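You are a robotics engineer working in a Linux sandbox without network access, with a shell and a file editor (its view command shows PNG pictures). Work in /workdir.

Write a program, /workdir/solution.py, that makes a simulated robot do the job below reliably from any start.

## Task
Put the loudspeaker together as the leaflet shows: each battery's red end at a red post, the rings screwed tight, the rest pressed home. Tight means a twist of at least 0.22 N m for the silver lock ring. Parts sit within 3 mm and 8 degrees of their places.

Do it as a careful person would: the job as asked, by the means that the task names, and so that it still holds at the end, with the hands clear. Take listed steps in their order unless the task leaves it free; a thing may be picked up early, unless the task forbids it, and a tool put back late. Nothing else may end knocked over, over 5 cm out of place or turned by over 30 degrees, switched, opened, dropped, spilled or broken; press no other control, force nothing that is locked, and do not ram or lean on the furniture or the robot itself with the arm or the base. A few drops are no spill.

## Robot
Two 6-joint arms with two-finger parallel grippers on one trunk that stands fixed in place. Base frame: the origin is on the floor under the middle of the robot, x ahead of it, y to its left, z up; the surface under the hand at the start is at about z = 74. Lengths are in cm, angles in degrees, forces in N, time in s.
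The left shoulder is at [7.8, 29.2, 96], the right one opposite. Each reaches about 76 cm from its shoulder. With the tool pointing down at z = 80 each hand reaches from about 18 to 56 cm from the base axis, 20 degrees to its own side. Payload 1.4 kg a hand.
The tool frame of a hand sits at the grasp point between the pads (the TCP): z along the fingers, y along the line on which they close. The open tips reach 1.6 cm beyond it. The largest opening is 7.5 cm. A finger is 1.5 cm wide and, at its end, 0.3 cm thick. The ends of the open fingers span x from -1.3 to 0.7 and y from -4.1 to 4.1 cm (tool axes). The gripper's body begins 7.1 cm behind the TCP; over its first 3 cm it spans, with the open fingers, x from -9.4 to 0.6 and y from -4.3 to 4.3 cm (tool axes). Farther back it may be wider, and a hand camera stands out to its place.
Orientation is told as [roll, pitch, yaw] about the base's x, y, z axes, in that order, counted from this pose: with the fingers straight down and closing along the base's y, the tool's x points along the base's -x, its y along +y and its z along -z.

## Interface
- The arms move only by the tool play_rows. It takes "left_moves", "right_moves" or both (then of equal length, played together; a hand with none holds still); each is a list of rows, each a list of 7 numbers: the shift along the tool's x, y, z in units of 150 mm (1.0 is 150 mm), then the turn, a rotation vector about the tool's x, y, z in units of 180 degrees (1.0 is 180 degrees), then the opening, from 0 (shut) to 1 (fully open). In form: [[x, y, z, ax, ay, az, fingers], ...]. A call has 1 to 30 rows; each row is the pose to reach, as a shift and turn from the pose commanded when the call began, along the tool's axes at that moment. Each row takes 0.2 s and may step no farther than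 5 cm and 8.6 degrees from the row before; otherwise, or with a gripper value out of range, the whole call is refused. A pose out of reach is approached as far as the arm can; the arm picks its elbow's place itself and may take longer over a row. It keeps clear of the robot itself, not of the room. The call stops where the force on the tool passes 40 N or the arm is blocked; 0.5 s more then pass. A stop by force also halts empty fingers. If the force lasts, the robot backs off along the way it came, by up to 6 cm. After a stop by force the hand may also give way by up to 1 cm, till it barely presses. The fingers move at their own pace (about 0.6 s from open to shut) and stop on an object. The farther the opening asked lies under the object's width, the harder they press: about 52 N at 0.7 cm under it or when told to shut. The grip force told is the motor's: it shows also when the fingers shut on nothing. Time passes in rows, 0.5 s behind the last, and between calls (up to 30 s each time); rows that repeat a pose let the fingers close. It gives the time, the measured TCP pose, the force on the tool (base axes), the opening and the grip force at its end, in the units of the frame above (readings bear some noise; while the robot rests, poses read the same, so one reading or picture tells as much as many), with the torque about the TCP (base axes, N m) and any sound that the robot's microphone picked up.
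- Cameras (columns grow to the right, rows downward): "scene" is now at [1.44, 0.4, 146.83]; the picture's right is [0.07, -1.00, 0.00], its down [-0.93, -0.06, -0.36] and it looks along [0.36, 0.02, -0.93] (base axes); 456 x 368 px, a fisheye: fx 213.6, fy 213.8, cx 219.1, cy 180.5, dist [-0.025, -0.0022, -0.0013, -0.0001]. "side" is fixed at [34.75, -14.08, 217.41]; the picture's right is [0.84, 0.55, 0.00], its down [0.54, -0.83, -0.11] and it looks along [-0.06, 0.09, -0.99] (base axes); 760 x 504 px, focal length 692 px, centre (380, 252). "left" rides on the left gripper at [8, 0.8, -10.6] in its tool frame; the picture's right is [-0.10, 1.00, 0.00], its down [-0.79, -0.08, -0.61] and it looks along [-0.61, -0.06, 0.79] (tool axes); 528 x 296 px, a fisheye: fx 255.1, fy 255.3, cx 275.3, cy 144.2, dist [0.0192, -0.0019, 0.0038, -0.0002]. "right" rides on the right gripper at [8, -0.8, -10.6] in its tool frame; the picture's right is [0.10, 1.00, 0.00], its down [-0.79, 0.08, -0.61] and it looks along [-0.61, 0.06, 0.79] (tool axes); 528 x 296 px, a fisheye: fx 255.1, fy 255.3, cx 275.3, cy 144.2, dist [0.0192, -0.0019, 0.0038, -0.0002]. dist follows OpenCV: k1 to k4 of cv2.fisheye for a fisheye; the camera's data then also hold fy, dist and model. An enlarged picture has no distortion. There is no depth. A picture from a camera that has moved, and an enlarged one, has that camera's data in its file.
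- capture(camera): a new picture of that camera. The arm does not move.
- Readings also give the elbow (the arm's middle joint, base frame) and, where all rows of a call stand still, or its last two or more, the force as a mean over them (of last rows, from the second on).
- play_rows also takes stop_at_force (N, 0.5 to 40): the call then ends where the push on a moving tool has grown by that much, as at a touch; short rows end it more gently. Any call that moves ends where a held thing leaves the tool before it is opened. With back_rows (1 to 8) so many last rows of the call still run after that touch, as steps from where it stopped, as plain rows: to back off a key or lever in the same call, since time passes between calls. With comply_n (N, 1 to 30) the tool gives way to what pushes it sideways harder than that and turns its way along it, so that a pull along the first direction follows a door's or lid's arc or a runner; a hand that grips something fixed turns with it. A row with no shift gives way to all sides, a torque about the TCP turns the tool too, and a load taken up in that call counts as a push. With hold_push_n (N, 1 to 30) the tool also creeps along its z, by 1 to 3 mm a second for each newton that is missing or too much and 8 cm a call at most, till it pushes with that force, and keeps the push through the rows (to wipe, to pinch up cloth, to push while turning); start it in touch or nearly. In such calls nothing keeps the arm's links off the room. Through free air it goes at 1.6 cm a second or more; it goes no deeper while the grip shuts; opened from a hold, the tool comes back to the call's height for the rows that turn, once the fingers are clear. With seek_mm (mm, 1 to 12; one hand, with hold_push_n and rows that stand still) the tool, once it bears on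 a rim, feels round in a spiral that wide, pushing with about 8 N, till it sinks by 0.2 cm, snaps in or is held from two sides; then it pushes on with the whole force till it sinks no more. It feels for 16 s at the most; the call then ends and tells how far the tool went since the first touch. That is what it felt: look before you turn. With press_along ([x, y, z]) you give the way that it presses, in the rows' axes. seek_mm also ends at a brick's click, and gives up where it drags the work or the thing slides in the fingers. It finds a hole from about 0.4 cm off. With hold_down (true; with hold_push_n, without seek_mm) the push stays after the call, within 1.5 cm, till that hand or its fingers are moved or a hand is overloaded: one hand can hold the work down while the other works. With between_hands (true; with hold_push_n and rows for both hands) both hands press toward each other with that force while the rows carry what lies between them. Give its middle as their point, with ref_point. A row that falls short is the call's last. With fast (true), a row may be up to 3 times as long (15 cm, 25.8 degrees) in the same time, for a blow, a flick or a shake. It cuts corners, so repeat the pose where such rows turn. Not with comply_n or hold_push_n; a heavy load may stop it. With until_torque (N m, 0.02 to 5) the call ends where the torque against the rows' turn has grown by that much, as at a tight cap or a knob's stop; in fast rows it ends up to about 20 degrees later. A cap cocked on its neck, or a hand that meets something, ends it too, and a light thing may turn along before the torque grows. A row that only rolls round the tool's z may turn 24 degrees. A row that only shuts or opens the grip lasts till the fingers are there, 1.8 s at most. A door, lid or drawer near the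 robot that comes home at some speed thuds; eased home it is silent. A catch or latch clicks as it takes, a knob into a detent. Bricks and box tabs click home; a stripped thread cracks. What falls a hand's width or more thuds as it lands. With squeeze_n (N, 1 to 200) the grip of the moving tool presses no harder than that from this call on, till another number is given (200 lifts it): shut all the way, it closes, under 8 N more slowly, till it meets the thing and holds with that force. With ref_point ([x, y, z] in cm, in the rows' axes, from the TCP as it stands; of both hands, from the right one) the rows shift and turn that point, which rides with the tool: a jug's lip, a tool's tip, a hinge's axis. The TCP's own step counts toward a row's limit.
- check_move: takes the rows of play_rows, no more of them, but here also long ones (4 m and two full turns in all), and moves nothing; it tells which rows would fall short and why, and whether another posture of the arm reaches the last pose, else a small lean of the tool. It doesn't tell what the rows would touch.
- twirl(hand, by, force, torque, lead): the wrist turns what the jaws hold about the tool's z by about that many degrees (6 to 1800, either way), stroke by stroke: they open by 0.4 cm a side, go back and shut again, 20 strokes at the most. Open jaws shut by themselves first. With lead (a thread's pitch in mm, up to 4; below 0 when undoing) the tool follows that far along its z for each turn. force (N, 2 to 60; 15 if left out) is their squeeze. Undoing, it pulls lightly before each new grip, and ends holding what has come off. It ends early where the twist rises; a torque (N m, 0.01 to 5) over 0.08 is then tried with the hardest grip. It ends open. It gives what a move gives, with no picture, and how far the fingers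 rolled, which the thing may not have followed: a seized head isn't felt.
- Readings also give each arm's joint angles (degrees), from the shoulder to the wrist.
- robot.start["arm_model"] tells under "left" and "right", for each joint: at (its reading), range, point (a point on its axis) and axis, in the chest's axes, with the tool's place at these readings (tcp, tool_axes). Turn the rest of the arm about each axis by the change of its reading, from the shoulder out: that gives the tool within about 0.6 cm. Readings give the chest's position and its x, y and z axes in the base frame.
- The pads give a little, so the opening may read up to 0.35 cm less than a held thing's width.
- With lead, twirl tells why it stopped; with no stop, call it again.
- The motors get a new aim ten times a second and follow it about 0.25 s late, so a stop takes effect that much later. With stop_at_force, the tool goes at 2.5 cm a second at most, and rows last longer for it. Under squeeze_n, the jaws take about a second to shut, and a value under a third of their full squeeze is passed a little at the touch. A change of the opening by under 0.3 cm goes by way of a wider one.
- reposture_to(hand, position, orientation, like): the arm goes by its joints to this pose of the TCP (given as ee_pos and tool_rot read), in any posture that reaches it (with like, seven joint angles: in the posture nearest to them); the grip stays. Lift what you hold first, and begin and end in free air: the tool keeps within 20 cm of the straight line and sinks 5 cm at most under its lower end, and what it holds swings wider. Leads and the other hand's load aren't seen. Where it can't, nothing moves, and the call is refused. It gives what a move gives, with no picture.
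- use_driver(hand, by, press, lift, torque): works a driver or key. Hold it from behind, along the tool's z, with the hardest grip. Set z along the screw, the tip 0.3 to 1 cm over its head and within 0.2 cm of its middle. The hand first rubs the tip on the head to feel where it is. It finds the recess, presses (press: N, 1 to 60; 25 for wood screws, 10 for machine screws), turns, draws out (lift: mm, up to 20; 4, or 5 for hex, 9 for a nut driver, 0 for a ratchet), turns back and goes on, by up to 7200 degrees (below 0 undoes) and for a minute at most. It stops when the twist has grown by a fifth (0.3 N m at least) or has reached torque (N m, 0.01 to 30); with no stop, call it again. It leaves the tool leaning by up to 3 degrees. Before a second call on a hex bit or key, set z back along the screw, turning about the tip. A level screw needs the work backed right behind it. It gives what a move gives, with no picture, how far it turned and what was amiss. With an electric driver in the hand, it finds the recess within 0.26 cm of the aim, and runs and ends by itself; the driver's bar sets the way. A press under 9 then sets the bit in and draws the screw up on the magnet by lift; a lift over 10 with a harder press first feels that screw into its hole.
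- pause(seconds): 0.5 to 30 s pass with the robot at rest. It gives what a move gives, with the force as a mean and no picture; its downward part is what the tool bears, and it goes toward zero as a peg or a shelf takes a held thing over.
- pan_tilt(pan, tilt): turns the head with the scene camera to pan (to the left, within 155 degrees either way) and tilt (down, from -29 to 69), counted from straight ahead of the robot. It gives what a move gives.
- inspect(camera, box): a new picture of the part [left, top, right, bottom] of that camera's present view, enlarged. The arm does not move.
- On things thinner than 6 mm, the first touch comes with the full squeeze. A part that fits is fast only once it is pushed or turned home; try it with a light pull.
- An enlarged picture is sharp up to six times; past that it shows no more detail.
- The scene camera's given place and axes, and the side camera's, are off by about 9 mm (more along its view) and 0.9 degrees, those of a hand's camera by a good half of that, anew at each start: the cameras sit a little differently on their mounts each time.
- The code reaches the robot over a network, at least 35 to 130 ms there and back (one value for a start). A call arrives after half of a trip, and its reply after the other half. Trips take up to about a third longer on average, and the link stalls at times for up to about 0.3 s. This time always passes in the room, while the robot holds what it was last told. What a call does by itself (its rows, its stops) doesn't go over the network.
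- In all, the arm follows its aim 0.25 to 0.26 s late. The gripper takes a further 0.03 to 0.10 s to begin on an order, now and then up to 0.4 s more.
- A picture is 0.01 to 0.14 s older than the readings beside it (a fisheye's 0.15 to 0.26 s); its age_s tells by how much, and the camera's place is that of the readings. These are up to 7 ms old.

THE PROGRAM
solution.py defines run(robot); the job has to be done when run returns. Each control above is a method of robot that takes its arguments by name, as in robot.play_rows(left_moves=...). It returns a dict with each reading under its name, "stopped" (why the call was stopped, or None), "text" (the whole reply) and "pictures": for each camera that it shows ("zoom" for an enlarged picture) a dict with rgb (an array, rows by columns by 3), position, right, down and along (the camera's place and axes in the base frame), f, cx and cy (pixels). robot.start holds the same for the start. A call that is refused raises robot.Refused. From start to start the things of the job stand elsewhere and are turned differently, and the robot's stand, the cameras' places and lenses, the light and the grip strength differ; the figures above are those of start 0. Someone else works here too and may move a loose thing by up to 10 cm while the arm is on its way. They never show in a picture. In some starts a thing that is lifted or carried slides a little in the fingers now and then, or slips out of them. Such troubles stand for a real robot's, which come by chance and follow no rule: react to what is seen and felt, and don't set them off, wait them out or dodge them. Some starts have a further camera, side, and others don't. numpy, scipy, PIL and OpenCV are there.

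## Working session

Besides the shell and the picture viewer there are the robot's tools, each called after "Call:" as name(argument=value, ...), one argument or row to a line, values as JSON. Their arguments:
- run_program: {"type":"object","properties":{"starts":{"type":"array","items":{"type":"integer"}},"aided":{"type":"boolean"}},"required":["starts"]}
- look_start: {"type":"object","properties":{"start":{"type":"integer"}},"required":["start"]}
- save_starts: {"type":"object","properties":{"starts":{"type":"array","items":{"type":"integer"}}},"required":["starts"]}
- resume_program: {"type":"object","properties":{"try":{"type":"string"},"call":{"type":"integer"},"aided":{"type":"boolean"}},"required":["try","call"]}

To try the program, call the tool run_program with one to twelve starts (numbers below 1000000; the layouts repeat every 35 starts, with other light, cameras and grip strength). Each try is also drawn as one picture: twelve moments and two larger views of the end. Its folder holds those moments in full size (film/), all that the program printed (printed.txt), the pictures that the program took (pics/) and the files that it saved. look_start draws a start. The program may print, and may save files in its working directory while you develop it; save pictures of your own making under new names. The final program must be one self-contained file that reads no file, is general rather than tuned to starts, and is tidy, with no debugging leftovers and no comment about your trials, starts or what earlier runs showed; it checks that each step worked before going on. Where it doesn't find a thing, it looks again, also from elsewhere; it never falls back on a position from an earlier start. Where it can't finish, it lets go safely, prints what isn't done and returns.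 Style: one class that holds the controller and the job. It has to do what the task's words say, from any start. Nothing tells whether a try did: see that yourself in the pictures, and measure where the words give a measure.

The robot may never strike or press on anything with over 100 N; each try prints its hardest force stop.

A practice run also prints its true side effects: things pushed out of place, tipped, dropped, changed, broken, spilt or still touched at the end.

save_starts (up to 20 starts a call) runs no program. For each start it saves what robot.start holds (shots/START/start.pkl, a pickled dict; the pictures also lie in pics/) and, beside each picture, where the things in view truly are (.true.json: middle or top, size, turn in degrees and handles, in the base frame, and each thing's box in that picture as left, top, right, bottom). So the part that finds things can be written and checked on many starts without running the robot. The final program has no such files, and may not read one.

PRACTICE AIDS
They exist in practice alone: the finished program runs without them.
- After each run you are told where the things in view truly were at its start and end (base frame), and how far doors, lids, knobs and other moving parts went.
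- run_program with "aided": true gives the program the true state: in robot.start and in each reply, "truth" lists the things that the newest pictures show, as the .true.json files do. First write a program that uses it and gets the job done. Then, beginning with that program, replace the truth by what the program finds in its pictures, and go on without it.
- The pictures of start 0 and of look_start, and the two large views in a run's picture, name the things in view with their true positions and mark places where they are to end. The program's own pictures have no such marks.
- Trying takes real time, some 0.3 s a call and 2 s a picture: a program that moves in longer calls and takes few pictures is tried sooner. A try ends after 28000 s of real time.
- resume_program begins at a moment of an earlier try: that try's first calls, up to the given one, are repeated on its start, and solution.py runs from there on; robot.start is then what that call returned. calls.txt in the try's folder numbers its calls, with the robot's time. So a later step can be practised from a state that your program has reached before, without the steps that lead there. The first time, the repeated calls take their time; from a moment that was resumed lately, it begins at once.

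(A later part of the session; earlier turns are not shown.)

```bash
cd /workdir && cat src/10_geometry.py src/25_gripper.py src/28_arm.py
```

```text
"""Assembles the portable loudspeaker with two arms, guided by the head and hand cameras.

Lengths are in cm and angles in degrees.  A pose is a 4 x 4 matrix.
"""
from functools import lru_cache
from types import SimpleNamespace as Record

import cv2
import numpy as np
from scipy import ndimage
from scipy.optimize import least_squares
from scipy.spatial.transform import Rotation

X, Y, Z = np.eye(3)


# ---------------------------------------------------------------- poses

def turn(axis, degrees):
    """The pose that turns about an axis through the origin."""
    return twist(np.r_[0, 0, 0, unit(axis) * np.radians(degrees)])


def twist(six):
    """The pose of a shift and a rotation vector (radians)."""
    pose = np.eye(4)
    pose[:3, :3] = cv2.Rodrigues(np.array(six[3:], float))[0]
    pose[:3, 3] = six[:3]
    return pose


def untwist(pose):
    return np.r_[pose[:3, 3], Rotation.from_matrix(pose[:3, :3]).as_rotvec()]


def shift(*vector):
    pose = np.eye(4)
    pose[:3, 3] = np.ravel(vector)
    return pose


def inverse(pose):
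    back = np.eye(4)
    back[:3, :3] = pose[:3, :3].T
    back[:3, 3] = -pose[:3, 3] @ pose[:3, :3]
    return back


def apply(pose, points):
    return np.asarray(points, float) @ pose[:3, :3].T + pose[:3, 3]


def placed(pose, point):
    """The same orientation at another point."""
    return shift(np.asarray(point) - pose[:3, 3]) @ pose


def unit(vectors):
    vectors = np.asarray(vectors, float)
    return vectors / (np.linalg.norm(vectors, axis=-1, keepdims=True) + 1e-12)


def length(vector):
    return float(np.linalg.norm(vector))


def angle(a, b):
    return float(np.degrees(np.arccos(np.clip(unit(a) @ unit(b), -1, 1))))


def swing(a, b):
    """The least rotation that takes direction a to direction b."""
    axis = np.cross(a, b)
    if length(axis) < 1e-9:
        axis = np.cross(a, X if abs(unit(a)[0]) < 0.9 else Y)
    return turn(axis, angle(a, b))


def heading(vector):
    return float(np.degrees(np.arctan2(vector[1], vector[0])))


def wrap(degrees):
    return (degrees + 180) % 360 - 180


def apart(a, b):
    """Distance and angle between two poses."""
    six = untwist(inverse(a) @ b)
    return length(six[:3]), np.degrees(length(six[3:]))


def between(a, b, share):
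    return a @ twist(untwist(inverse(a) @ b) * share)


def thinned(points, gap):
    """One of the points from each cell of a grid."""
    _, first = np.unique(np.floor(points / gap) @ [1, 1e4, 1e8], return_index=True)
    return points[first]


def motion_about(point, six):
    """The pose that turns about a point and shifts it."""
    return shift(point + six[:3]) @ twist(np.r_[0, 0, 0, six[3:]]) @ shift(-point)


def motion_between(pivot, before, after):
    """Shift of a body's pivot and its turn, in outer axes."""
    return np.r_[apply(after, pivot) - apply(before, pivot), untwist(after @ inverse(before))[3:]]


def covariance(shifts, turns):
    return np.diag(np.r_[np.broadcast_to(shifts, 3), np.radians(np.broadcast_to(turns, 3))] ** 2)


# ---------------------------------------------------------------- solid models

VOXEL = 0.05
AIR, DARK, LIGHT, TEAL, BLUE, PURPLE, RED, ORANGE, YELLOW, METAL, GROUND = range(11)
PALETTE = np.array([(np.nan,) * 3, (55, 55, 55), (190, 190, 185), (25, 110, 110), (110, 130, 195), (100, 55, 150),
                    (185, 40, 35), (190, 100, 35), (215, 180, 50), (np.nan,) * 3, (175, 167, 149)], np.float32)


def lathe(colour, profile, at=(0, 0), core=(0, 0)):
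    """A solid whose (radius, z) profile runs round a point or a core rectangle. AIR cuts away."""
    return Record(colour=colour, profile=np.array(profile, float), at=np.array(at, float),
                  core=np.array(core, float), paint=False)


def paint(solid):
    """A solid that only colours what is there."""
    return Record(**{**vars(solid), 'paint': True})


def rod(colour, radius, low, high, at=(0, 0), bevel=0.0, core=(0, 0)):
    top = [(radius, high - bevel), (radius - bevel, high)] if bevel else [(radius, high)]
    return lathe(colour, [(radius, low)] + top, at, core)


def block(colour, size, low, high, at=(0, 0), corner=0.02, bevel=0.0):
    return rod(colour, corner, low, high, at, bevel, np.array(size) / 2 - corner)


def outline(solid):
    """Mesh edges of one solid: ends, the normals of the two faces, and whether it is a crease."""
    steps = 12 if solid.profile[:, 0].max() > 0.7 else 5 if solid.profile[:, 0].max() > 0.1 else 1
    corners = [(1, 1), (-1, 1), (-1, -1), (1, -1)]
    count = steps + 1 if solid.core.any() else steps
    bearing = np.concatenate([(k + np.arange(count) / steps) * np.pi / 2 for k in range(4)])
    hub = solid.at + np.repeat(corners, count, axis=0) * solid.core
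    radius, z = solid.profile.T
    grid = np.empty((len(bearing), len(z), 3))
    grid[..., :2] = hub[:, None] + np.c_[np.cos(bearing), np.sin(bearing)][:, None] * radius[:, None]
    grid[..., 2] = z
    slope = np.vstack([(1, 0), unit(np.diff(solid.profile, axis=0)), (-1, 0)])
    middle = (bearing + np.r_[bearing[1:], 2 * np.pi]) / 2
    face = np.empty((len(bearing), len(slope), 3))
    face[..., :2] = np.c_[np.cos(middle), np.sin(middle)][:, None] * slope[:, 1:]
    face[..., 2] = -slope[:, 0]
    if solid.colour == AIR:
        face = -face
    rings = grid, np.roll(grid, -1, 0), face[:, :-1], face[:, 1:]
    ribs = grid[:, :-1], grid[:, 1:], face[:, 1:-1], np.roll(face, 1, 0)[:, 1:-1]
    start, end, one, other = (np.vstack([a.reshape(-1, 3), b.reshape(-1, 3)]) for a, b in zip(rings, ribs))
    return start, end, one, other, np.sum(one * other, 1) < 0.85


def build_shape(solids, spacing=0.12, frame=np.eye(4)):
    """Voxels, edge samples and surface points of solids that are given in `frame`."""
    start, end, one, other, crease = map(np.concatenate, zip(*(outline(s) for s in solids if not s.paint)))
    low = start.min(0) - 0.3
    voxels = np.zeros(np.ceil((start.max(0) + 0.3 - low) / VOXEL).astype(int), np.uint8)
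    x, y, z = (low[k] + (np.arange(voxels.shape[k]) + 0.5) * VOXEL for k in range(3))
    for solid in solids:
        dx = np.abs(x - solid.at[0])[:, None] - solid.core[0]
        dy = np.abs(y - solid.at[1])[None, :] - solid.core[1]
        distance = np.hypot(dx.clip(0), dy.clip(0)) + np.maximum(dx, dy).clip(None, 0)
        radius = np.interp(z, solid.profile[:, 1], solid.profile[:, 0], -99, -99)
        for k in np.flatnonzero(radius > -99):
            voxels[(distance <= radius[k]) & ((voxels[..., k] > 0) | (not solid.paint)), k] = solid.colour
    shape = Record(voxels=voxels, into=shift(-low) @ inverse(frame))

    span = np.linalg.norm(end - start, axis=1)
    counts = np.ceil(span / spacing).astype(int)
    edge = np.repeat(np.arange(len(span)), counts)
    share = np.concatenate([(np.arange(n) + 0.5) / n for n in counts if n])[:, None]
    points = apply(frame, start[edge] * (1 - share) + end[edge] * share)
    around = unit(np.argwhere(np.ones((4, 4, 4))) - 1.5)
    free = colours_at(shape, points[:, None] + 0.1 * around) == AIR
    keep = (free.mean(1) > 0.1) & (free.mean(1) < 0.95)
    rotation = frame[:3, :3].T
    shape.edge, shape.share = edge[keep], share[keep]
    shape.points = points[keep]
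    shape.clear = shape.points + 0.07 * unit(free[keep] @ around)
    shape.tangents = unit(end - start)[shape.edge] @ rotation
    shape.faces = one[shape.edge] @ rotation, other[shape.edge] @ rotation
    shape.crease = crease[shape.edge]
    shape.weights = (span / counts.clip(1))[shape.edge]

    skin = (np.argwhere((voxels > 0) & ~ndimage.binary_erosion(voxels > 0)) + 0.5) * VOXEL
    shape.skin, shape.specks = (apply(inverse(shape.into), thinned(skin, gap)) for gap in (0.1, 0.35))
    shape.low, shape.high = shape.points.min(0), shape.points.max(0)
    shape.middle, shape.radius = (shape.low + shape.high) / 2, length(shape.high - shape.low) / 2
    return shape


def colours_at(shape, points):
    cell = (apply(shape.into, points) / VOXEL).astype(np.int32)
    size = shape.voxels.shape
    return shape.voxels[tuple(cell[..., k].clip(0, size[k] - 1) for k in range(3))]


def cast(shape, origins, directions):
    """The colour that each ray (in the shape's frame) meets first; AIR where it meets nothing."""
    ends = (np.array([shape.low - 0.1, shape.high + 0.1])[:, None] - origins) / (directions + 1e-9)
    near, far = ends.min(0).max(1).clip(0), ends.max(0).min(1)
    found = np.zeros(len(directions), np.uint8)
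    rays = np.flatnonzero(far > near)
    origins = np.broadcast_to(origins, directions.shape)
    while len(rays):
        depth = near[rays, None] + np.arange(16) * 0.08
        met = colours_at(shape, origins[rays, None] + depth[..., None] * directions[rays, None])
        found[rays] = met[np.arange(len(rays)), (met > 0).argmax(1)]
        near[rays] += 16 * 0.08
        rays = rays[(found[rays] == AIR) & (near[rays] < far[rays])]
    return found


def contrast_scale(rgb):
    """Colours on a scale on which edges between dark faces count as much as those between light ones."""
    logs = np.log(rgb + 40)
    grey = logs.mean(-1, keepdims=True)
    return grey + 1.6 * (logs - grey)


def colours_behind(bodies, points, eye, backdrop):
    """The colour seen at each point, taking the bodies in their order."""
    found = np.full(len(points), AIR, np.uint8)
    for shape, pose in bodies:
        rays = np.flatnonzero(found == AIR)
        local = apply(inverse(pose), points[rays])
        directions = unit(local - apply(inverse(pose), eye))
        found[rays] = cast(shape, local - 0.3 * directions, directions)
    return np.where(found == AIR, backdrop, found)


def visible_edges(bodies, eye, screens=(), backdrop=GROUND):
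    """Edge samples of (shape, pose) bodies seen from `eye`, with the change of colour across each."""
    seen = []
    for shape, pose in bodies:
        sight = apply(inverse(pose), eye) - shape.points
        one, other = (np.sum(sight * face, 1) > 0 for face in shape.faces)
        index = np.flatnonzero((one != other) | (shape.crease & one))
        all_bodies = [(shape, pose)] + [body for body in [*bodies[::-1], *screens] if body[1] is not pose]
        for screen, place in all_bodies:
            local = apply(inverse(place) @ pose, shape.clear[index])
            index = index[cast(screen, local, unit(apply(inverse(place), eye) - local)) == AIR]
        points, tangents = apply(pose, shape.points[index]), shape.tangents[index] @ pose[:3, :3].T
        across = 0.08 * unit(np.cross(tangents, points - eye))
        after, before = (contrast_scale(PALETTE[colours_behind(all_bodies, points + side * across, eye, backdrop)])
                         for side in (1, -1))
        change = np.nan_to_num(after - before)
        change = unit(change) * (np.linalg.norm(change, axis=1, keepdims=True) > 0.5)
        seen.append((points, tangents, shape.weights[index], change.astype(np.float32)))
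    return tuple(map(np.concatenate, zip(*seen)))


# ---------------------------------------------------------------- the gripper's shape

FINGER_OUTLINE = np.array([(0.65, 2.03, -4.21), (0.64, 0.755, -1.14), (0.62, 0.283, 1.55), (0.62, 0.13, 1.62),
                           (0.54, 0.01, 1.616), (-0.47, 0.006, 1.593), (-1.745, 0.007, 0.18), (-4.4, 0.185, -2.75)])
FINGER_SECTIONS = [(1.62, -0.47, 0.63, 0.3), (-1.14, -2.95, 0.65, 0.76), (-5.6, -7.0, 0.7, 2.65)]


def finger_edges(opening):
    """Edge samples of the fingers' outline as the hand's camera sees it."""
    points, tangents = [], []
    for side in (1, -1):
        corners = (FINGER_OUTLINE + [0, opening / 2, 0]) * [1, side, 1]
        for a, b in zip(corners, corners[1:]):
            count = int(length(b - a) / 0.12) + 2
            points.append(a + (np.arange(count)[:, None] + 0.5) / count * (b - a))
            tangents.append(np.tile(unit(b - a), (count, 1)))
    points = np.vstack(points)
    return points, np.vstack(tangents), np.full(len(points), 0.12), np.zeros((len(points), 3), np.float32)


def box_corners(xs, ys, zs):
    return np.array([(x, y, z) for x in xs for y in ys for z in zs], float)


def gripper_pieces(opening):
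    """Convex pieces, as corners in the tool frame: two tips, two finger roots and the slide."""
    pieces = []
    for sections in zip(FINGER_SECTIONS, FINGER_SECTIONS[1:]):
        for side in (1, -1):
            pieces.append(np.vstack([box_corners((back, front), side * (opening / 2 + np.array([0, thick])), [z])
                                     for z, back, front, thick in sections]))
    half = max(4.6, opening / 2 + 2.8)
    return pieces + [box_corners((-9.4, 0.9), (-half, half), (-5.5, -9.5))]


def mask_convex(view, pieces, margin):
    """Marks what convex pieces cover, and `margin` pixels round them, as unusable."""
    for corners in pieces:
        hull = cv2.convexHull(project(view, corners).clip(-9000, 9000).astype(np.int32))
        cv2.fillConvexPoly(view.usable, hull, 0)
        cv2.polylines(view.usable, [hull], True, 0, 2 * margin + 1)


CAMERA_BOX = box_corners((6.6, 9.4), (-2.1, 2.1), (-9.2, -12.2))
HAND_CORNERS = np.vstack([CAMERA_BOX, gripper_pieces(7.5)[-1], box_corners((-8, -0.5), (-3.5, 3.5), [-21]),
                          box_corners([0], (-4, 4), [1.6])])


def filled(corners, gap):
    """Points on the sides of a box with eight corners, about `gap` apart."""
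    grid = corners.reshape(2, 2, 2, 3)
    counts = [int(np.linalg.norm(np.diff(grid, axis=k), axis=-1).max() / gap) + 2 for k in range(3)]
    blends = [np.c_[np.linspace(1, 0, n), np.linspace(0, 1, n)] for n in counts]
    points = np.einsum('ai,bj,ck,ijkd->abcd', *blends, grid)
    side = np.ones(counts, bool)
    side[1:-1, 1:-1, 1:-1] = False
    return points[side]


@lru_cache(None)
def gripper_points(narrow, wide):
    """Points on the fingertips and on the rest of the hand while the jaws move between two openings."""
    tips, rest = [], [filled(gripper_pieces(wide)[-1], 2.0), filled(CAMERA_BOX, 1.5),
                      filled(box_corners((-8, -0.5), (-3.5, 3.5), (-10, -21)), 3.6),
                      np.linspace((1, 0, -11), (6.5, 0, -11), 5)]
    for side in (1, -1):
        for z in np.arange(1.62, -5.6, -0.3):
            back, front, thick = (np.interp(-z, *np.array(FINGER_SECTIONS).T[[0, k]] * [[-1], [1]]) for k in (1, 2, 3))
            xs = np.linspace(back, front, 4 if z > 1.5 else 3)
            if z > -1.2:
                tips += [(x, side * (wide / 2 + thick), z) for x in xs]
                tips += [(x, side * narrow / 2, z) for x in (xs if z > 1.5 else (back, front))]
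            elif round(z / 0.3) % 2:
                rest.append([(x, side * y, z) for x in xs for y in (narrow / 2, wide / 2 + thick)])
    return np.array(tips), np.vstack(rest)


def depth_in_finger(points):
    """How far points lie inside the outline of a finger's face."""
    x, z = points[..., 0], points[..., 2]
    return np.minimum(np.minimum(0.63 - x, 1.6 - z), 0.744 * (x + 0.47) + 0.668 * (1.6 - z))


# ---------------------------------------------------------------- the arms

SIDES = {'left': 1, 'right': -1}
TOOL_DOWN = np.diag([-1.0, 1, -1, 1])
WRIST = np.array([-4.4, 0, -16.63])
LINKS = [((6, 0, 96), Z), ((2, 0, 0), Y), ((0, 0, 26.4), Y), ((24.5, 0, 6), Y), ((0, 0, -7.4), X), ((0, 0, 0), Z)]
JOINT_LOW = np.array([-100, -80, -68, -176, -86, -116])
JOINT_HIGH = np.array([100, 110, 80, -4, 86, 116])


def joint_frames(hand, joints):
    """The frame behind each joint, and last the tool's, for one set of angles or a stack of them."""
    pose, frames = shift(0, 30 * SIDES[hand], 0), []
    for (link, axis), joint in zip(LINKS, np.radians(joints).T):
        cross = np.zeros((4, 4))
        cross[:3, :3] = np.cross(np.eye(3), axis)
        pose = pose @ (shift(link) + np.multiply.outer(np.sin(joint), cross)
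                       + np.multiply.outer(1 - np.cos(joint), cross @ cross))
        frames.append(pose)
    return frames + [pose @ TOOL_DOWN @ shift(-WRIST)]


def forward(hand, joints):
    return joint_frames(hand, joints)[-1]


def solve_joints(hand, tools):
    """Joint angles for a tool pose or a stack of them; the elbow reads too straight where out of reach."""
    wrist = tools[..., :3, 3] + tools[..., :3, :3] @ WRIST - [6, 30 * SIDES[hand], 96]
    pan = np.arctan2(wrist[..., 1], wrist[..., 0])
    axes, cos, sin = tools[..., :3, :3] * [-1, 1, -1], np.cos(pan)[..., None], np.sin(pan)[..., None]
    out, across = cos * axes[..., 0, :] + sin * axes[..., 1, :], cos * axes[..., 1, :] - sin * axes[..., 0, :]
    pitch = np.arctan2(out[..., 2], axes[..., 2, 2])
    roll, spin = -np.arcsin(across[..., 2].clip(-1, 1)), np.arctan2(across[..., 0], across[..., 1])
    x = np.hypot(wrist[..., 0], wrist[..., 1]) - 2 + 7.4 * np.sin(pitch)
    z = wrist[..., 2] + 7.4 * np.cos(pitch)
    upper, fore = 26.4, np.hypot(24.5, 6)
    bend = np.arccos(((x * x + z * z - upper ** 2 - fore ** 2) / (2 * upper * fore)).clip(-1, 1))
    shoulder = np.arctan2(x, z) - np.arctan2(fore * np.sin(bend), upper + fore * np.cos(bend))
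    elbow = bend - np.arctan2(24.5, 6)
    return np.degrees(np.stack([pan, shoulder, elbow, pitch - shoulder - elbow, roll, spin], -1))


def read_joints(reply, hand):
    """The joint angles of a reply, refined by the tool's place, which is told more finely."""
    told, side = reply[hand + '_joint angles'], SIDES[hand]
    joints = np.array([-side * told[0], told[1], told[3] - 90, told[4] - 90, side * (told[5] - 90), side * told[6]])
    point = forward(hand, joints)[:3, 3]
    effects = np.radians(jacobian(hand, joints, point)[:3])
    return joints + effects.T @ np.linalg.solve(effects @ effects.T + 0.01 * np.eye(3), reply[hand + '_ee_pos'] - point)


def tool_attitude(yaw, tilt, roll=0.0):
    """The tool facing `yaw`, its fingers swung forward by `tilt` from straight down."""
    return turn(Z, yaw) @ turn(Y, -tilt) @ turn(X, roll) @ TOOL_DOWN


# What is unknown about an arm: joint offsets, sag under its weight, the place of its base, and a
# remainder (shift and turn of the tool) that holds only near the present posture.
OFFSET, SAG, BASE, REMAINDER = slice(0, 6), slice(6, 12), slice(12, 15), slice(15, 21)
ERROR_SPREAD = np.r_[1.5, 1.5, 2, 3, 3, 3, 0, 0.5, 0.5, 1, 1, 0.5, 1.2, 1.2, 0.4, [0.16] * 3, [0.008] * 3]
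STIFFNESS = np.radians([80, 80, 80, 10, 10, 10])
GIVE = 0.03  # cm a newton that a pushing tool reads lower than it is
LEARNING = np.array([0.4, 0.3, 0.3, 0.7, 0.7, 0.7])
RUN_UP = np.array([0.3, 0.85, 0.6, 0.65, 0.65, 0.65])


def burden(joints):
    """The weight that each joint bears, in rough shares."""
    shoulder, elbow, pitch = np.radians(np.cumsum(joints[..., 1:4], -1)).T
    roll, spin = np.radians(joints[..., 4:]).T
    return np.array([0 * spin, np.sin(shoulder), np.cos(elbow), -np.sin(pitch), -np.sin(roll) * np.cos(pitch),
                     np.sin(pitch) * np.sin(spin)]).T


def friction(joints):
    """How far each joint trails its command."""
    return np.array([0.28, 0.6, 0.5, 0.55, 0.5, 0.5]) + np.array([0, 1.0, 0.25, 0, 0, 0]) * np.abs(burden(joints))


def joint_errors(arm, joints):
    return arm.errors[OFFSET] + arm.errors[SAG] * burden(joints)


def true_joints(arm):
    return arm.joints + joint_errors(arm, arm.joints)


def true_tool(arm):
    tool = shift(arm.errors[BASE]) @ forward(arm.name, true_joints(arm))
    return motion_about(tool[:3, 3], arm.errors[REMAINDER]) @ tool


def true_joints_for(arm, tool):
    return solve_joints(arm.name, shift(-arm.errors[BASE]) @ motion_about(tool[:3, 3], -arm.errors[REMAINDER]) @ tool)


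def read_joints_for(arm, tool):
    true = true_joints_for(arm, tool)
    return true - joint_errors(arm, true - joint_errors(arm, true - arm.errors[OFFSET]))


def swung_up(arm, tool, height):
    """The pose from which the shoulder alone lowers the tool by `height` to `tool`."""
    motion = jacobian(arm.name, true_joints_for(arm, tool), tool[:3, 3] - arm.errors[BASE])[:, 1]
    return motion_about(tool[:3, 3], motion * height / motion[2]) @ tool


def jacobian(hand, joints, point):
    """Shift of a point on the tool (cm) and the tool's turn for each radian of each joint."""
    frames = joint_frames(hand, joints)
    axes = [frame[:3, :3] @ axis for frame, (_, axis) in zip(frames, LINKS)]
    return np.array([np.r_[np.cross(axis, point - frame[:3, 3]), axis] for frame, axis in zip(frames, axes)]).T


def joint_effects(arm, point):
    return np.radians(jacobian(arm.name, true_joints(arm), point - arm.errors[BASE]))


def error_effects(arm, point):
    """How each of an arm's errors shifts and turns the hand about a point."""
    per_degree = joint_effects(arm, point)
    remainder = np.eye(6)
    remainder[:3, 3:] = np.cross(np.eye(3), point - true_tool(arm)[:3, 3]).T
    return np.hstack([per_degree, per_degree * burden(arm.joints), np.eye(6, 3), remainder])


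def fewest_joints(effects, miss):
    """Joint steps that remove most of a miss (in tolerances), leaving coarse or needless joints alone."""
    scatter = np.array([0.07, 0.2, 0.35, 0.06, 0.06, 0.08])
    best = np.inf, None
    for choice in range(1, 64):
        used = (choice >> np.arange(6)) % 2 == 1
        step = np.zeros(6)
        step[used] = np.linalg.solve(effects[:, used].T @ effects[:, used] + 0.15 * np.eye(used.sum()),
                                     effects[:, used].T @ miss)
        cost = length(miss - effects @ step) ** 2 + length(effects * scatter * used) ** 2 * 0.5
        best = min(best, (cost + 0.15 * step @ step + 0.03 * used.sum(), step), key=lambda item: item[0])
    return best[1]
```

```bash
cd /workdir && cat src/30_parts.py src/35_planning.py
```

```text
# ---------------------------------------------------------------- the kit

TABLE, MAT, TABLE_EDGE, LEAFLET = 74.0, 75.1, -28.5, 20.5
BAY, COLLAR, DECK = 6.62, 7.1, 3.6
PINS = [(2.47, 9.97), (2.47, -9.97)]
PEGS = [(1.71, 1.8), (0.61, -1.8)]
SHAFT, PORT, TWEETER_HOLES = (-1.4, 0), (1.4, 0), [(0, 2.75), (0, -2.75)]
# Boxes on both sides of the jig's middle line: range ahead, range aside, height over the mat.
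FIXTURES = [((-21.45, 7.5), (0, 29.9), 0.0), ((-19.1, -18.6), (6.4, 10.6), 0.45), ((-17.0, -16.5), (6.4, 10.6), 0.45),
            ((-19.3, -16.3), (0, 1.8), 0.8), ((-1.3, 24), (31.9, 70), 5.6), ((1, 22), (35, 70), 9.0)]


def case_solids():
    solids = [block(DARK, (5.97, 24.52), 0, 0.38, corner=0.5), block(DARK, (5.97, 21), 0.38, 2.38, corner=0.5),
              block(AIR, (5.44, 20.47), 0.38, 2.38, corner=0.24)]
    for side, pin, peg in zip((1, -1), PINS, PEGS):
        bay = (0, side * BAY)
        solids += [block(DARK, (3.53, 0.33), 0.38, 2.84, (0, side * 11.4)),
                   block(DARK, (2.52, 7.08), 0.38, 1.02, bay), block(AIR, (2.02, 6.58), 0.38, 1.02, bay),
                   block(DARK, (4.02, 0.54), 0.38, 0.78, (0, side * 1.8)), rod(LIGHT, 0.24, 0.78, 1.5, peg, 0.1),
                   rod(DARK, 0.5, 0.38, 2.38, pin), rod(DARK, 0.195, 2.38, 3.02, pin, 0.1)]
        for end in (1, -1):
            solids += [block(METAL, (1.2, 0.22), 1.02, 1.89, (0, side * BAY + end * 3.4)),
                       block(LIGHT, (0.586, 2.775), 0, 0.325, (end * 3.353, side * 11.458)),
                       block(LIGHT, (2.2, 0.586), 0, 0.325, (end * 1.96, side * 12.553))]
    return solids


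def baffle_solids():
    solids = [lathe(TEAL, [(0.48, 0), (0.55, 0.07), (0.55, 1.13), (0.48, 1.2)], core=(2.45, 9.95))]
    for at in (0, COLLAR), (0, -COLLAR):
        solids += [rod(TEAL, 2.366, 1.2, 2.0, at, 0.07), lathe(AIR, [(2.12, 0), (2.12, 1.93), (2.19, 2.001)], at)]
    for radius, places in (0.8, TWEETER_HOLES + [PORT]), (0.324, [SHAFT]), (0.23, PINS):
        solids += [lathe(AIR, [(radius, 0), (radius, 1.13), (radius + 0.07, 1.201)], at) for at in places]
    return solids


def board_solids():
    return [block(BLUE, (4.4, 5.0), 0, 0.16, corner=0.285), *(rod(AIR, 0.25, 0, 0.16, at) for at in PEGS),
            block(METAL, (1.38, 1.38), 0.16, 1.39, SHAFT), rod(METAL, 0.293, 1.39, 4.0, SHAFT, 0.08),
            rod(METAL, 0.32, 0.16, 0.91, (-0.5, 1.8)), rod(METAL, 0.32, 0.16, 0.91, (-1.4, 1.8)),
            block(DARK, (0.98, 0.98), 0.16, 0.23, (0.5, 0))]


SOLIDS = {
    'case': case_solids(),
    'battery': [rod(METAL, 0.767, 0.03, 0.15), rod(PURPLE, 0.9, 0.1, 4.85), rod(RED, 0.9, 4.85, 6.3),
                rod(METAL, 0.767, 6.25, 6.33), rod(METAL, 0.34, 6.3, 6.5)],
    'board': board_solids(),
    'baffle': baffle_solids(),
    'woofer': [lathe(METAL, [(1.17, 0), (1.25, 0.08), (1.25, 0.8)]),
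               lathe(DARK, [(1.33, 0.8), (2.1, 1.65), (2.1, 1.97), (2.35, 1.971), (2.35, 2.53), (2.28, 2.6)]),
               rod(AIR, 1.97, 2.41, 2.6), rod(YELLOW, 1.59, 2.3, 2.41), rod(DARK, 0.5, 2.3, 2.45)],
    'ring': [rod(METAL, 2.8, 0, 1.9, bevel=0.07),
             lathe(AIR, [(2.53, 0), (2.53, 1.3), (2.14, 1.301), (2.14, 1.54), (2.41, 1.541), (2.41, 1.9)])],
    'grille': [lathe(DARK, [(2.27, 0), (2.35, 0.08), (2.35, 0.9), (2.25, 1.0)])],
    'tweeter': [lathe(DARK, [(0.7, 0), (0.8, 0.1), (0.8, 1.0)]), rod(ORANGE, 1.15, 1.0, 1.9, bevel=0.08),
                paint(rod(METAL, 1.2, 1.8, 1.9)), rod(DARK, 0.743, 1.8, 1.9)],
    'tube': [lathe(LIGHT, [(0.72, 0), (0.8, 0.08), (0.8, 1.42), (1.0, 1.421), (1.0, 2.2)]),
             lathe(AIR, [(0.59, 0), (0.59, 2.04), (0.75, 2.201)]), paint(rod(DARK, 0.68, 0.1, 2.0))],
    'knob': [rod(YELLOW, 0.88, 0, 1.5, bevel=0.1), rod(AIR, 0.32, 0, 1.1)],
    'bumper': [block(ORANGE, (5.8, 1.6), 0, 3.2, corner=0.42), block(AIR, (3.7, 0.45), 0, 2.6)],
}


@lru_cache(None)
def shape_of(kind):
    return build_shape(SOLIDS[kind], 0.2 if kind in ('case', 'baffle') else 0.1)


def middle_of(thing):
    return apply(thing.pose, shape_of(thing.kind).middle)


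def hold(width, centre, reach, closing=Y, bearings=(0,), cost=0.0):
    """Two opposite patches that the pads can pinch; `reach` is their half size, across and along."""
    frames = [shift(centre) @ turn(Z, bearing) @ swing(Y, closing) for bearing in bearings]
    return Record(width=width, frames=frames, reach=reach, cost=cost)


def part(marks, seats, entry, snug, holds, spins=36, rests=(0, 180), let_go=0.0, push=10.0, presses=(), twist=2.0):
    """What the job needs to know of a kind of part.

    `marks` are its telling colours, `rests` the tilts at which it can lie and `spins` its symmetry.
    Heights over the seat: at `entry` it first meets the kit, under `snug` it is well in, and from
    `let_go` it may be released and pushed home at its `presses`.  It is set in with up to `push`
    newtons and must be lined up within `twist` degrees about the vertical.
    """
    return Record(marks=marks, seats=seats, entry=entry, snug=snug, holds=holds, rests=rests, let_go=let_go, push=push,
                  presses=presses, twist=twist, spins=np.array([turn(Z, 360 * k / spins) for k in range(spins)]))


def press(point, opening=0.0, closing=None):
    """A place where the two fingertips push a part home, and the line they must then lie on, if any."""
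    return Record(point=np.array(point, float), opening=opening, closing=closing)


ALL_ROUND, BOTH_WAYS = range(0, 360, 15), (0, 180)
PARTS = {
    'battery': part([PURPLE, RED], [shift(0, y, 1.3) @ turn(X, 90) @ shift(0, 0, -3.25) for y in (BAY, -BAY)], 1.5, 0.8,
                    [hold(1.8, (0, 0, 3.25), (0, 1.2)), hold(6.5, (0, 0, 3.25), (0.5, 0.5), Z, BOTH_WAYS, 3)],
                    rests=(90,), let_go=0.8, push=5, presses=[press((0, 0.83, 3.25), 0.7, X)], twist=1.5),
    'board': part([BLUE], [shift(0, 0, 0.8)], 0.75, 0.25, [hold(0.59, (*SHAFT, 2.8), (0, 1.1), bearings=ALL_ROUND)],
                  spins=1, rests=(0,), push=4, twist=1.0),
    'baffle': part([TEAL], [shift(0, 0, 2.4)], 2.4, 0.35,
                   [hold(4.73, (0, y, 1.6), (0, 0.33), bearings=ALL_ROUND) for y in (COLLAR, -COLLAR)],
                   spins=1, rests=(0,), push=5, presses=[press((0.8, y, 1.2)) for y in (4.1, -4.1)], twist=0.4),
    'woofer': part([DARK, YELLOW], [shift(0, y, 2.5) for y in (COLLAR, -COLLAR)], 1.0, 0.35,
                   [hold(4.7, (0, 0, 2.26), (0, 0.28)), hold(2.5, (0, 0, 0.42), (0, 0.35), cost=2)],
                   rests=(0, 59, 180), let_go=0.25, push=4),
    'ring': part([], [shift(0, y, 3.8) for y in (COLLAR, -COLLAR)], 1.3, 0.65, [hold(5.6, (0, 0, 0.95), (0, 0.85))],
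                 rests=(0, 90, 180), push=4),
    'grille': part([DARK], [shift(0, y, 5.33) for y in (COLLAR, -COLLAR)], 0.4, 0.2, [hold(4.7, (0, 0, 0.5), (0, 0.4))],
                   rests=(0, 90), presses=[press((0, 0, 1.0), 2.0)]),
    'tweeter': part([ORANGE, DARK], [shift(*at, DECK - 1.0) for at in TWEETER_HOLES], 1.0, 0.55,
                    [hold(2.3, (0, 0, 1.42), (0, 0.4)), hold(1.9, (0, 0, 0.95), (0.5, 0.5), Z, BOTH_WAYS, 2)],
                    rests=(0, 70, 180), let_go=0.5, presses=[press((0, 0, 1.9), 1.5)]),
    'tube': part([], [shift(*PORT, DECK - 1.42)], 1.42, 0.85,
                 [hold(2.0, (0, 0, 1.8), (0, 0.38)), hold(2.2, (0, 0, 1.1), (0.55, 0.55), Z, BOTH_WAYS, 2)],
                 rests=(0, 81, 180), let_go=0.8, presses=[press((0, 0, 2.2), 1.45)]),
    'knob': part([YELLOW], [shift(*SHAFT, 3.72)], 1.05, 0.55,
                 [hold(1.76, (0, 0, 0.72), (0, 0.65)), hold(1.5, (0, 0, 0.75), (0.5, 0.5), Z, BOTH_WAYS, 2)],
                 rests=(0, 90, 180), let_go=0.5, presses=[press((0, 0, 1.5), 0.3)]),
    'bumper': part([ORANGE], [shift(0, y, 0.4) for y in (11.4, -11.4)], 2.45, 1.55,
                   [hold(1.6, (0, 0, 1.6), (2.4, 1.5)), hold(5.8, (0, 0, 1.6), (0.4, 1.5), X, cost=0.5),
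                    hold(3.2, (0, 0, 1.6), (2.4, 0.7), Z, BOTH_WAYS, 1)],
                   spins=2, rests=(0, 90, 180), let_go=1.5, presses=[press((0, 0, 3.2))], twist=1.0),
}


# ---------------------------------------------------------------- heights and clearance

CELL = 0.125
MAP_CORNER, MAP_SIZE = np.array([0.0, -70.0]), (760, 1120)
MARGINS = (0.04, 0.15, 0.3, 0.6, 1.2, 2.4)
CROWDING = (np.inf, 3.0, 1.0, 0.4, 0.15, 0.0)


def cells_of(points):
    cell = ((points[..., :2] - MAP_CORNER) / CELL).astype(np.int32)
    return cell[..., 0].clip(0, MAP_SIZE[0] - 1), cell[..., 1].clip(0, MAP_SIZE[1] - 1)


def widened(heights, radius):
    size = 2 * int(round(radius / CELL)) + 1
    return cv2.dilate(heights, cv2.getStructuringElement(cv2.MORPH_ELLIPSE, (size, size)))


def relief(ground, things):
    """Height maps of the ground with the things on it, one for each margin of safety."""
    sure, loose = ground.copy(), np.zeros_like(ground)
    for thing in things:
        points = apply(thing.pose, shape_of(thing.kind).skin)
        np.maximum.at(sure if thing.seated else loose, cells_of(points), points[:, 2])
    heights = np.maximum(sure, widened(loose, 0.25))
    return np.array([widened(heights, margin) + np.float32(margin) for margin in MARGINS])


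def gaps(heights, tools, points):
    """The least height of points, carried by each of a stack of tool poses, over a height map."""
    spots = np.einsum('nij,pj->npi', tools[:, :3, :3].astype(np.float32), points.astype(np.float32), optimize=True)
    spots += tools[:, None, :3, 3].astype(np.float32)
    return (spots[..., 2] - heights[cells_of(spots)]).min(1)


def crowding_cost(maps, tools, narrow, wide):
    """How close the hand comes to anything at each pose; infinite where it would touch."""
    cost = np.zeros(len(tools))
    for points, spare in zip(gripper_points(round(narrow, 1), round(wide, 1)), (0, 2)):
        near = np.flatnonzero(np.isfinite(cost))
        for level in range(4 - spare // 2, -1, -1):
            near = near[gaps(maps[level + spare], tools[near], points) < 0] if len(near) else near
            cost[near] += CROWDING[level]
    return cost


def body_clearance(hand, tools):
    """How far a hand keeps from the robot's platform and from its own shoulder."""
    x, y, z = np.moveaxis(tools[..., :3, :3] @ HAND_CORNERS.T + tools[..., :3, 3:], -2, 0)
    platform = np.maximum(x - 16.8 + (y / 30) ** 2, z - 85.4)
    return np.minimum(np.minimum(platform, x - 5), np.hypot(x - 6, y - 30 * SIDES[hand]) - 5.8).min(-1)


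def posture_cost(arm, tools):
    """How awkward each of a stack of tool poses is for an arm; infinite where it is out of reach."""
    true = solve_joints(arm.name, shift(-arm.errors[BASE]) @ tools)
    read = true - joint_errors(arm, true)
    room = np.minimum(read - JOINT_LOW, JOINT_HIGH - read)
    room[:, 2] = np.minimum(room[:, 2], true[:, 2] - JOINT_LOW[2])
    cost = np.sum((1 - room / [12, 12, 35, 12, 12, 25]).clip(0) ** 2 * [2, 2, 4, 2, 2, 2], -1)
    lean = np.degrees(np.arcsin(-tools[:, 2, 0].clip(-1, 1)))
    cost += ((lean - 12) / 22) ** 2 + (tools[:, 2, 1] / 0.3) ** 2
    cost[(room.min(-1) < 2) | (tools[:, 2, 2] > -0.5)] = np.inf
    near = np.flatnonzero(np.isfinite(cost) & (tools[:, 0, 3] < 42))
    clearance = np.minimum(body_clearance(arm.name, forward(arm.name, read[near])),
                           body_clearance(arm.name, tools[near]) + 2)
    cost[near] += np.where(clearance < 1.5, np.inf, (1 - clearance / 5).clip(0) * 4)
    return cost


def way_out(tools):
    """The direction in which the jaws leave a thing: as nearly upward as their faces allow."""
    closing = tools[..., :3, 1]
    return unit(Z - closing * closing[..., 2:])


def stance_cost(arm, maps, tools, width, spare):
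    """The cost of working at each tool pose with the jaws `spare` wider than a thing."""
    above = tools.copy()
    above[:, :3, 3] += 2.5 * way_out(tools)
    cost = np.maximum(posture_cost(arm, tools), posture_cost(arm, above))
    able = np.flatnonzero(np.isfinite(cost))
    cost[able] += crowding_cost(maps, tools[able], width, min(width + spare, 7.5))
    return cost


# ---------------------------------------------------------------- grasps

FINGERTIP = np.array([0.45, 0, 1.6])
PRESS_ATTITUDES = np.array([tool_attitude(yaw, tilt, roll) for yaw in range(-120, 121, 10)
                            for tilt in range(0, 56, 5) for roll in (0, -8, 8, -16, 16, -24, 24)])


@lru_cache(None)
def grasps_of(kind):
    """Ways to hold a part: tool poses in its frame, with their widths and costs."""
    specks = shape_of(kind).specks
    tools, widths, costs = [], [], []
    for pinch in PARTS[kind].holds:
        across, along = pinch.reach
        patch = np.array([(x, 0, z) for x in np.linspace(-across, across, 15 if across else 1)
                          for z in np.linspace(-along, along, 15)])
        for swung in range(-180, 180, 6 if len(pinch.frames) < 3 else 9):
            attitude = turn(Y, swung) @ TOOL_DOWN
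            for tool, cost in pinches(attitude, patch, pinch.reach):
                for frame in pinch.frames:
                    local = apply(inverse(frame @ tool), specks)
                    beside = np.abs(local[:, 1]) - pinch.width / 2
                    if not np.any((beside > 0.08) & (beside < 2) & (depth_in_finger(local) > -0.15)):
                        tools.append(frame @ tool)
                        widths.append(pinch.width)
                        costs.append(1.5 * (cost + pinch.cost))
    return Record(tools=np.array(tools), widths=np.array(widths), costs=np.array(costs))


def pinches(attitude, patch, reach):
    """Places of the tool, at one attitude, at which the pads cover enough of a patch."""
    found = {}
    for down in (Z, -Z, X, -X):
        ahead = -down @ attitude[:3, 2]
        if ahead < 0.55:
            continue
        aside = np.cross(Y, down)
        tip = attitude[:3, :3] @ [0.05 - 0.45 * down @ attitude[:3, 0], 0, 1.6]
        half, broad = np.abs(down)[[0, 2]] @ reach, np.abs(aside)[[0, 2]] @ reach
        for offset in (0,) if broad < 1 else (0, broad - 0.6, 0.6 - broad):
            for depth in (0.3, 0.45, 0.6, 0.8, 1.1, 1.5):
                tool = shift(down * (half - depth) + aside * offset - tip) @ attitude
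                local = apply(inverse(tool), patch)
                inside = depth_in_finger(local) * (local[:, 0] > -1.0)
                if inside.max() > 0.15 and depth < 2 * half + 0.85:
                    span = length(np.ptp(local[inside > 0.05], axis=0))
                    cost = 0.12 / inside.max() ** 2 * 0.5 + 0.5 / (span + 0.1) + 0.2 * abs(offset)
                    found[depth, offset, tuple(down)] = tool, cost
    return found.values()


# ---------------------------------------------------------------- seating

HANDY_SPOTS = [(33, 0), (44, 0), (34, 20), (34, -20), (46, 20), (46, -20)]
DETOUR = 12.0
NUDGES = [(0, 0), (0, 0), (0.1, 0), (-0.1, 0), (0, 0.1), (0, -0.1)]
TIGHT = 0.3


def wiggles(force):
    """Rows of sideways force and of twist that work a caught part into its seat."""
    steps = np.arange(16)
    sways = np.c_[np.cos(steps * np.pi / 4), np.sin(steps * np.pi / 4), 0.08 * np.sin(steps * np.pi / 4)]
    return [*(force * sways * np.minimum((steps + 2) / 8, 1)[:, None]), (0, 0, 0), (0, 0, 0)]


def deviation(kind, pose, seat):
    """How far a part is beside its seat and over it, and by how many degrees it is turned."""
    middle = shape_of(kind).middle
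    off = apply(pose, middle) - apply(seat, middle)
    spins = PARTS[kind].spins
    degrees = angle(pose[:3, 2], seat[:3, 2]) if len(spins) > 2 else min(apart(pose, spun)[1] for spun in seat @ spins)
    return length(off[:2]), off[2], degrees


def nearly_seated(kind, pose, seat):
    aside, high, degrees = deviation(kind, pose, seat)
    return aside < 0.6 and high < max(PARTS[kind].entry, 0.5) and degrees < 15
```

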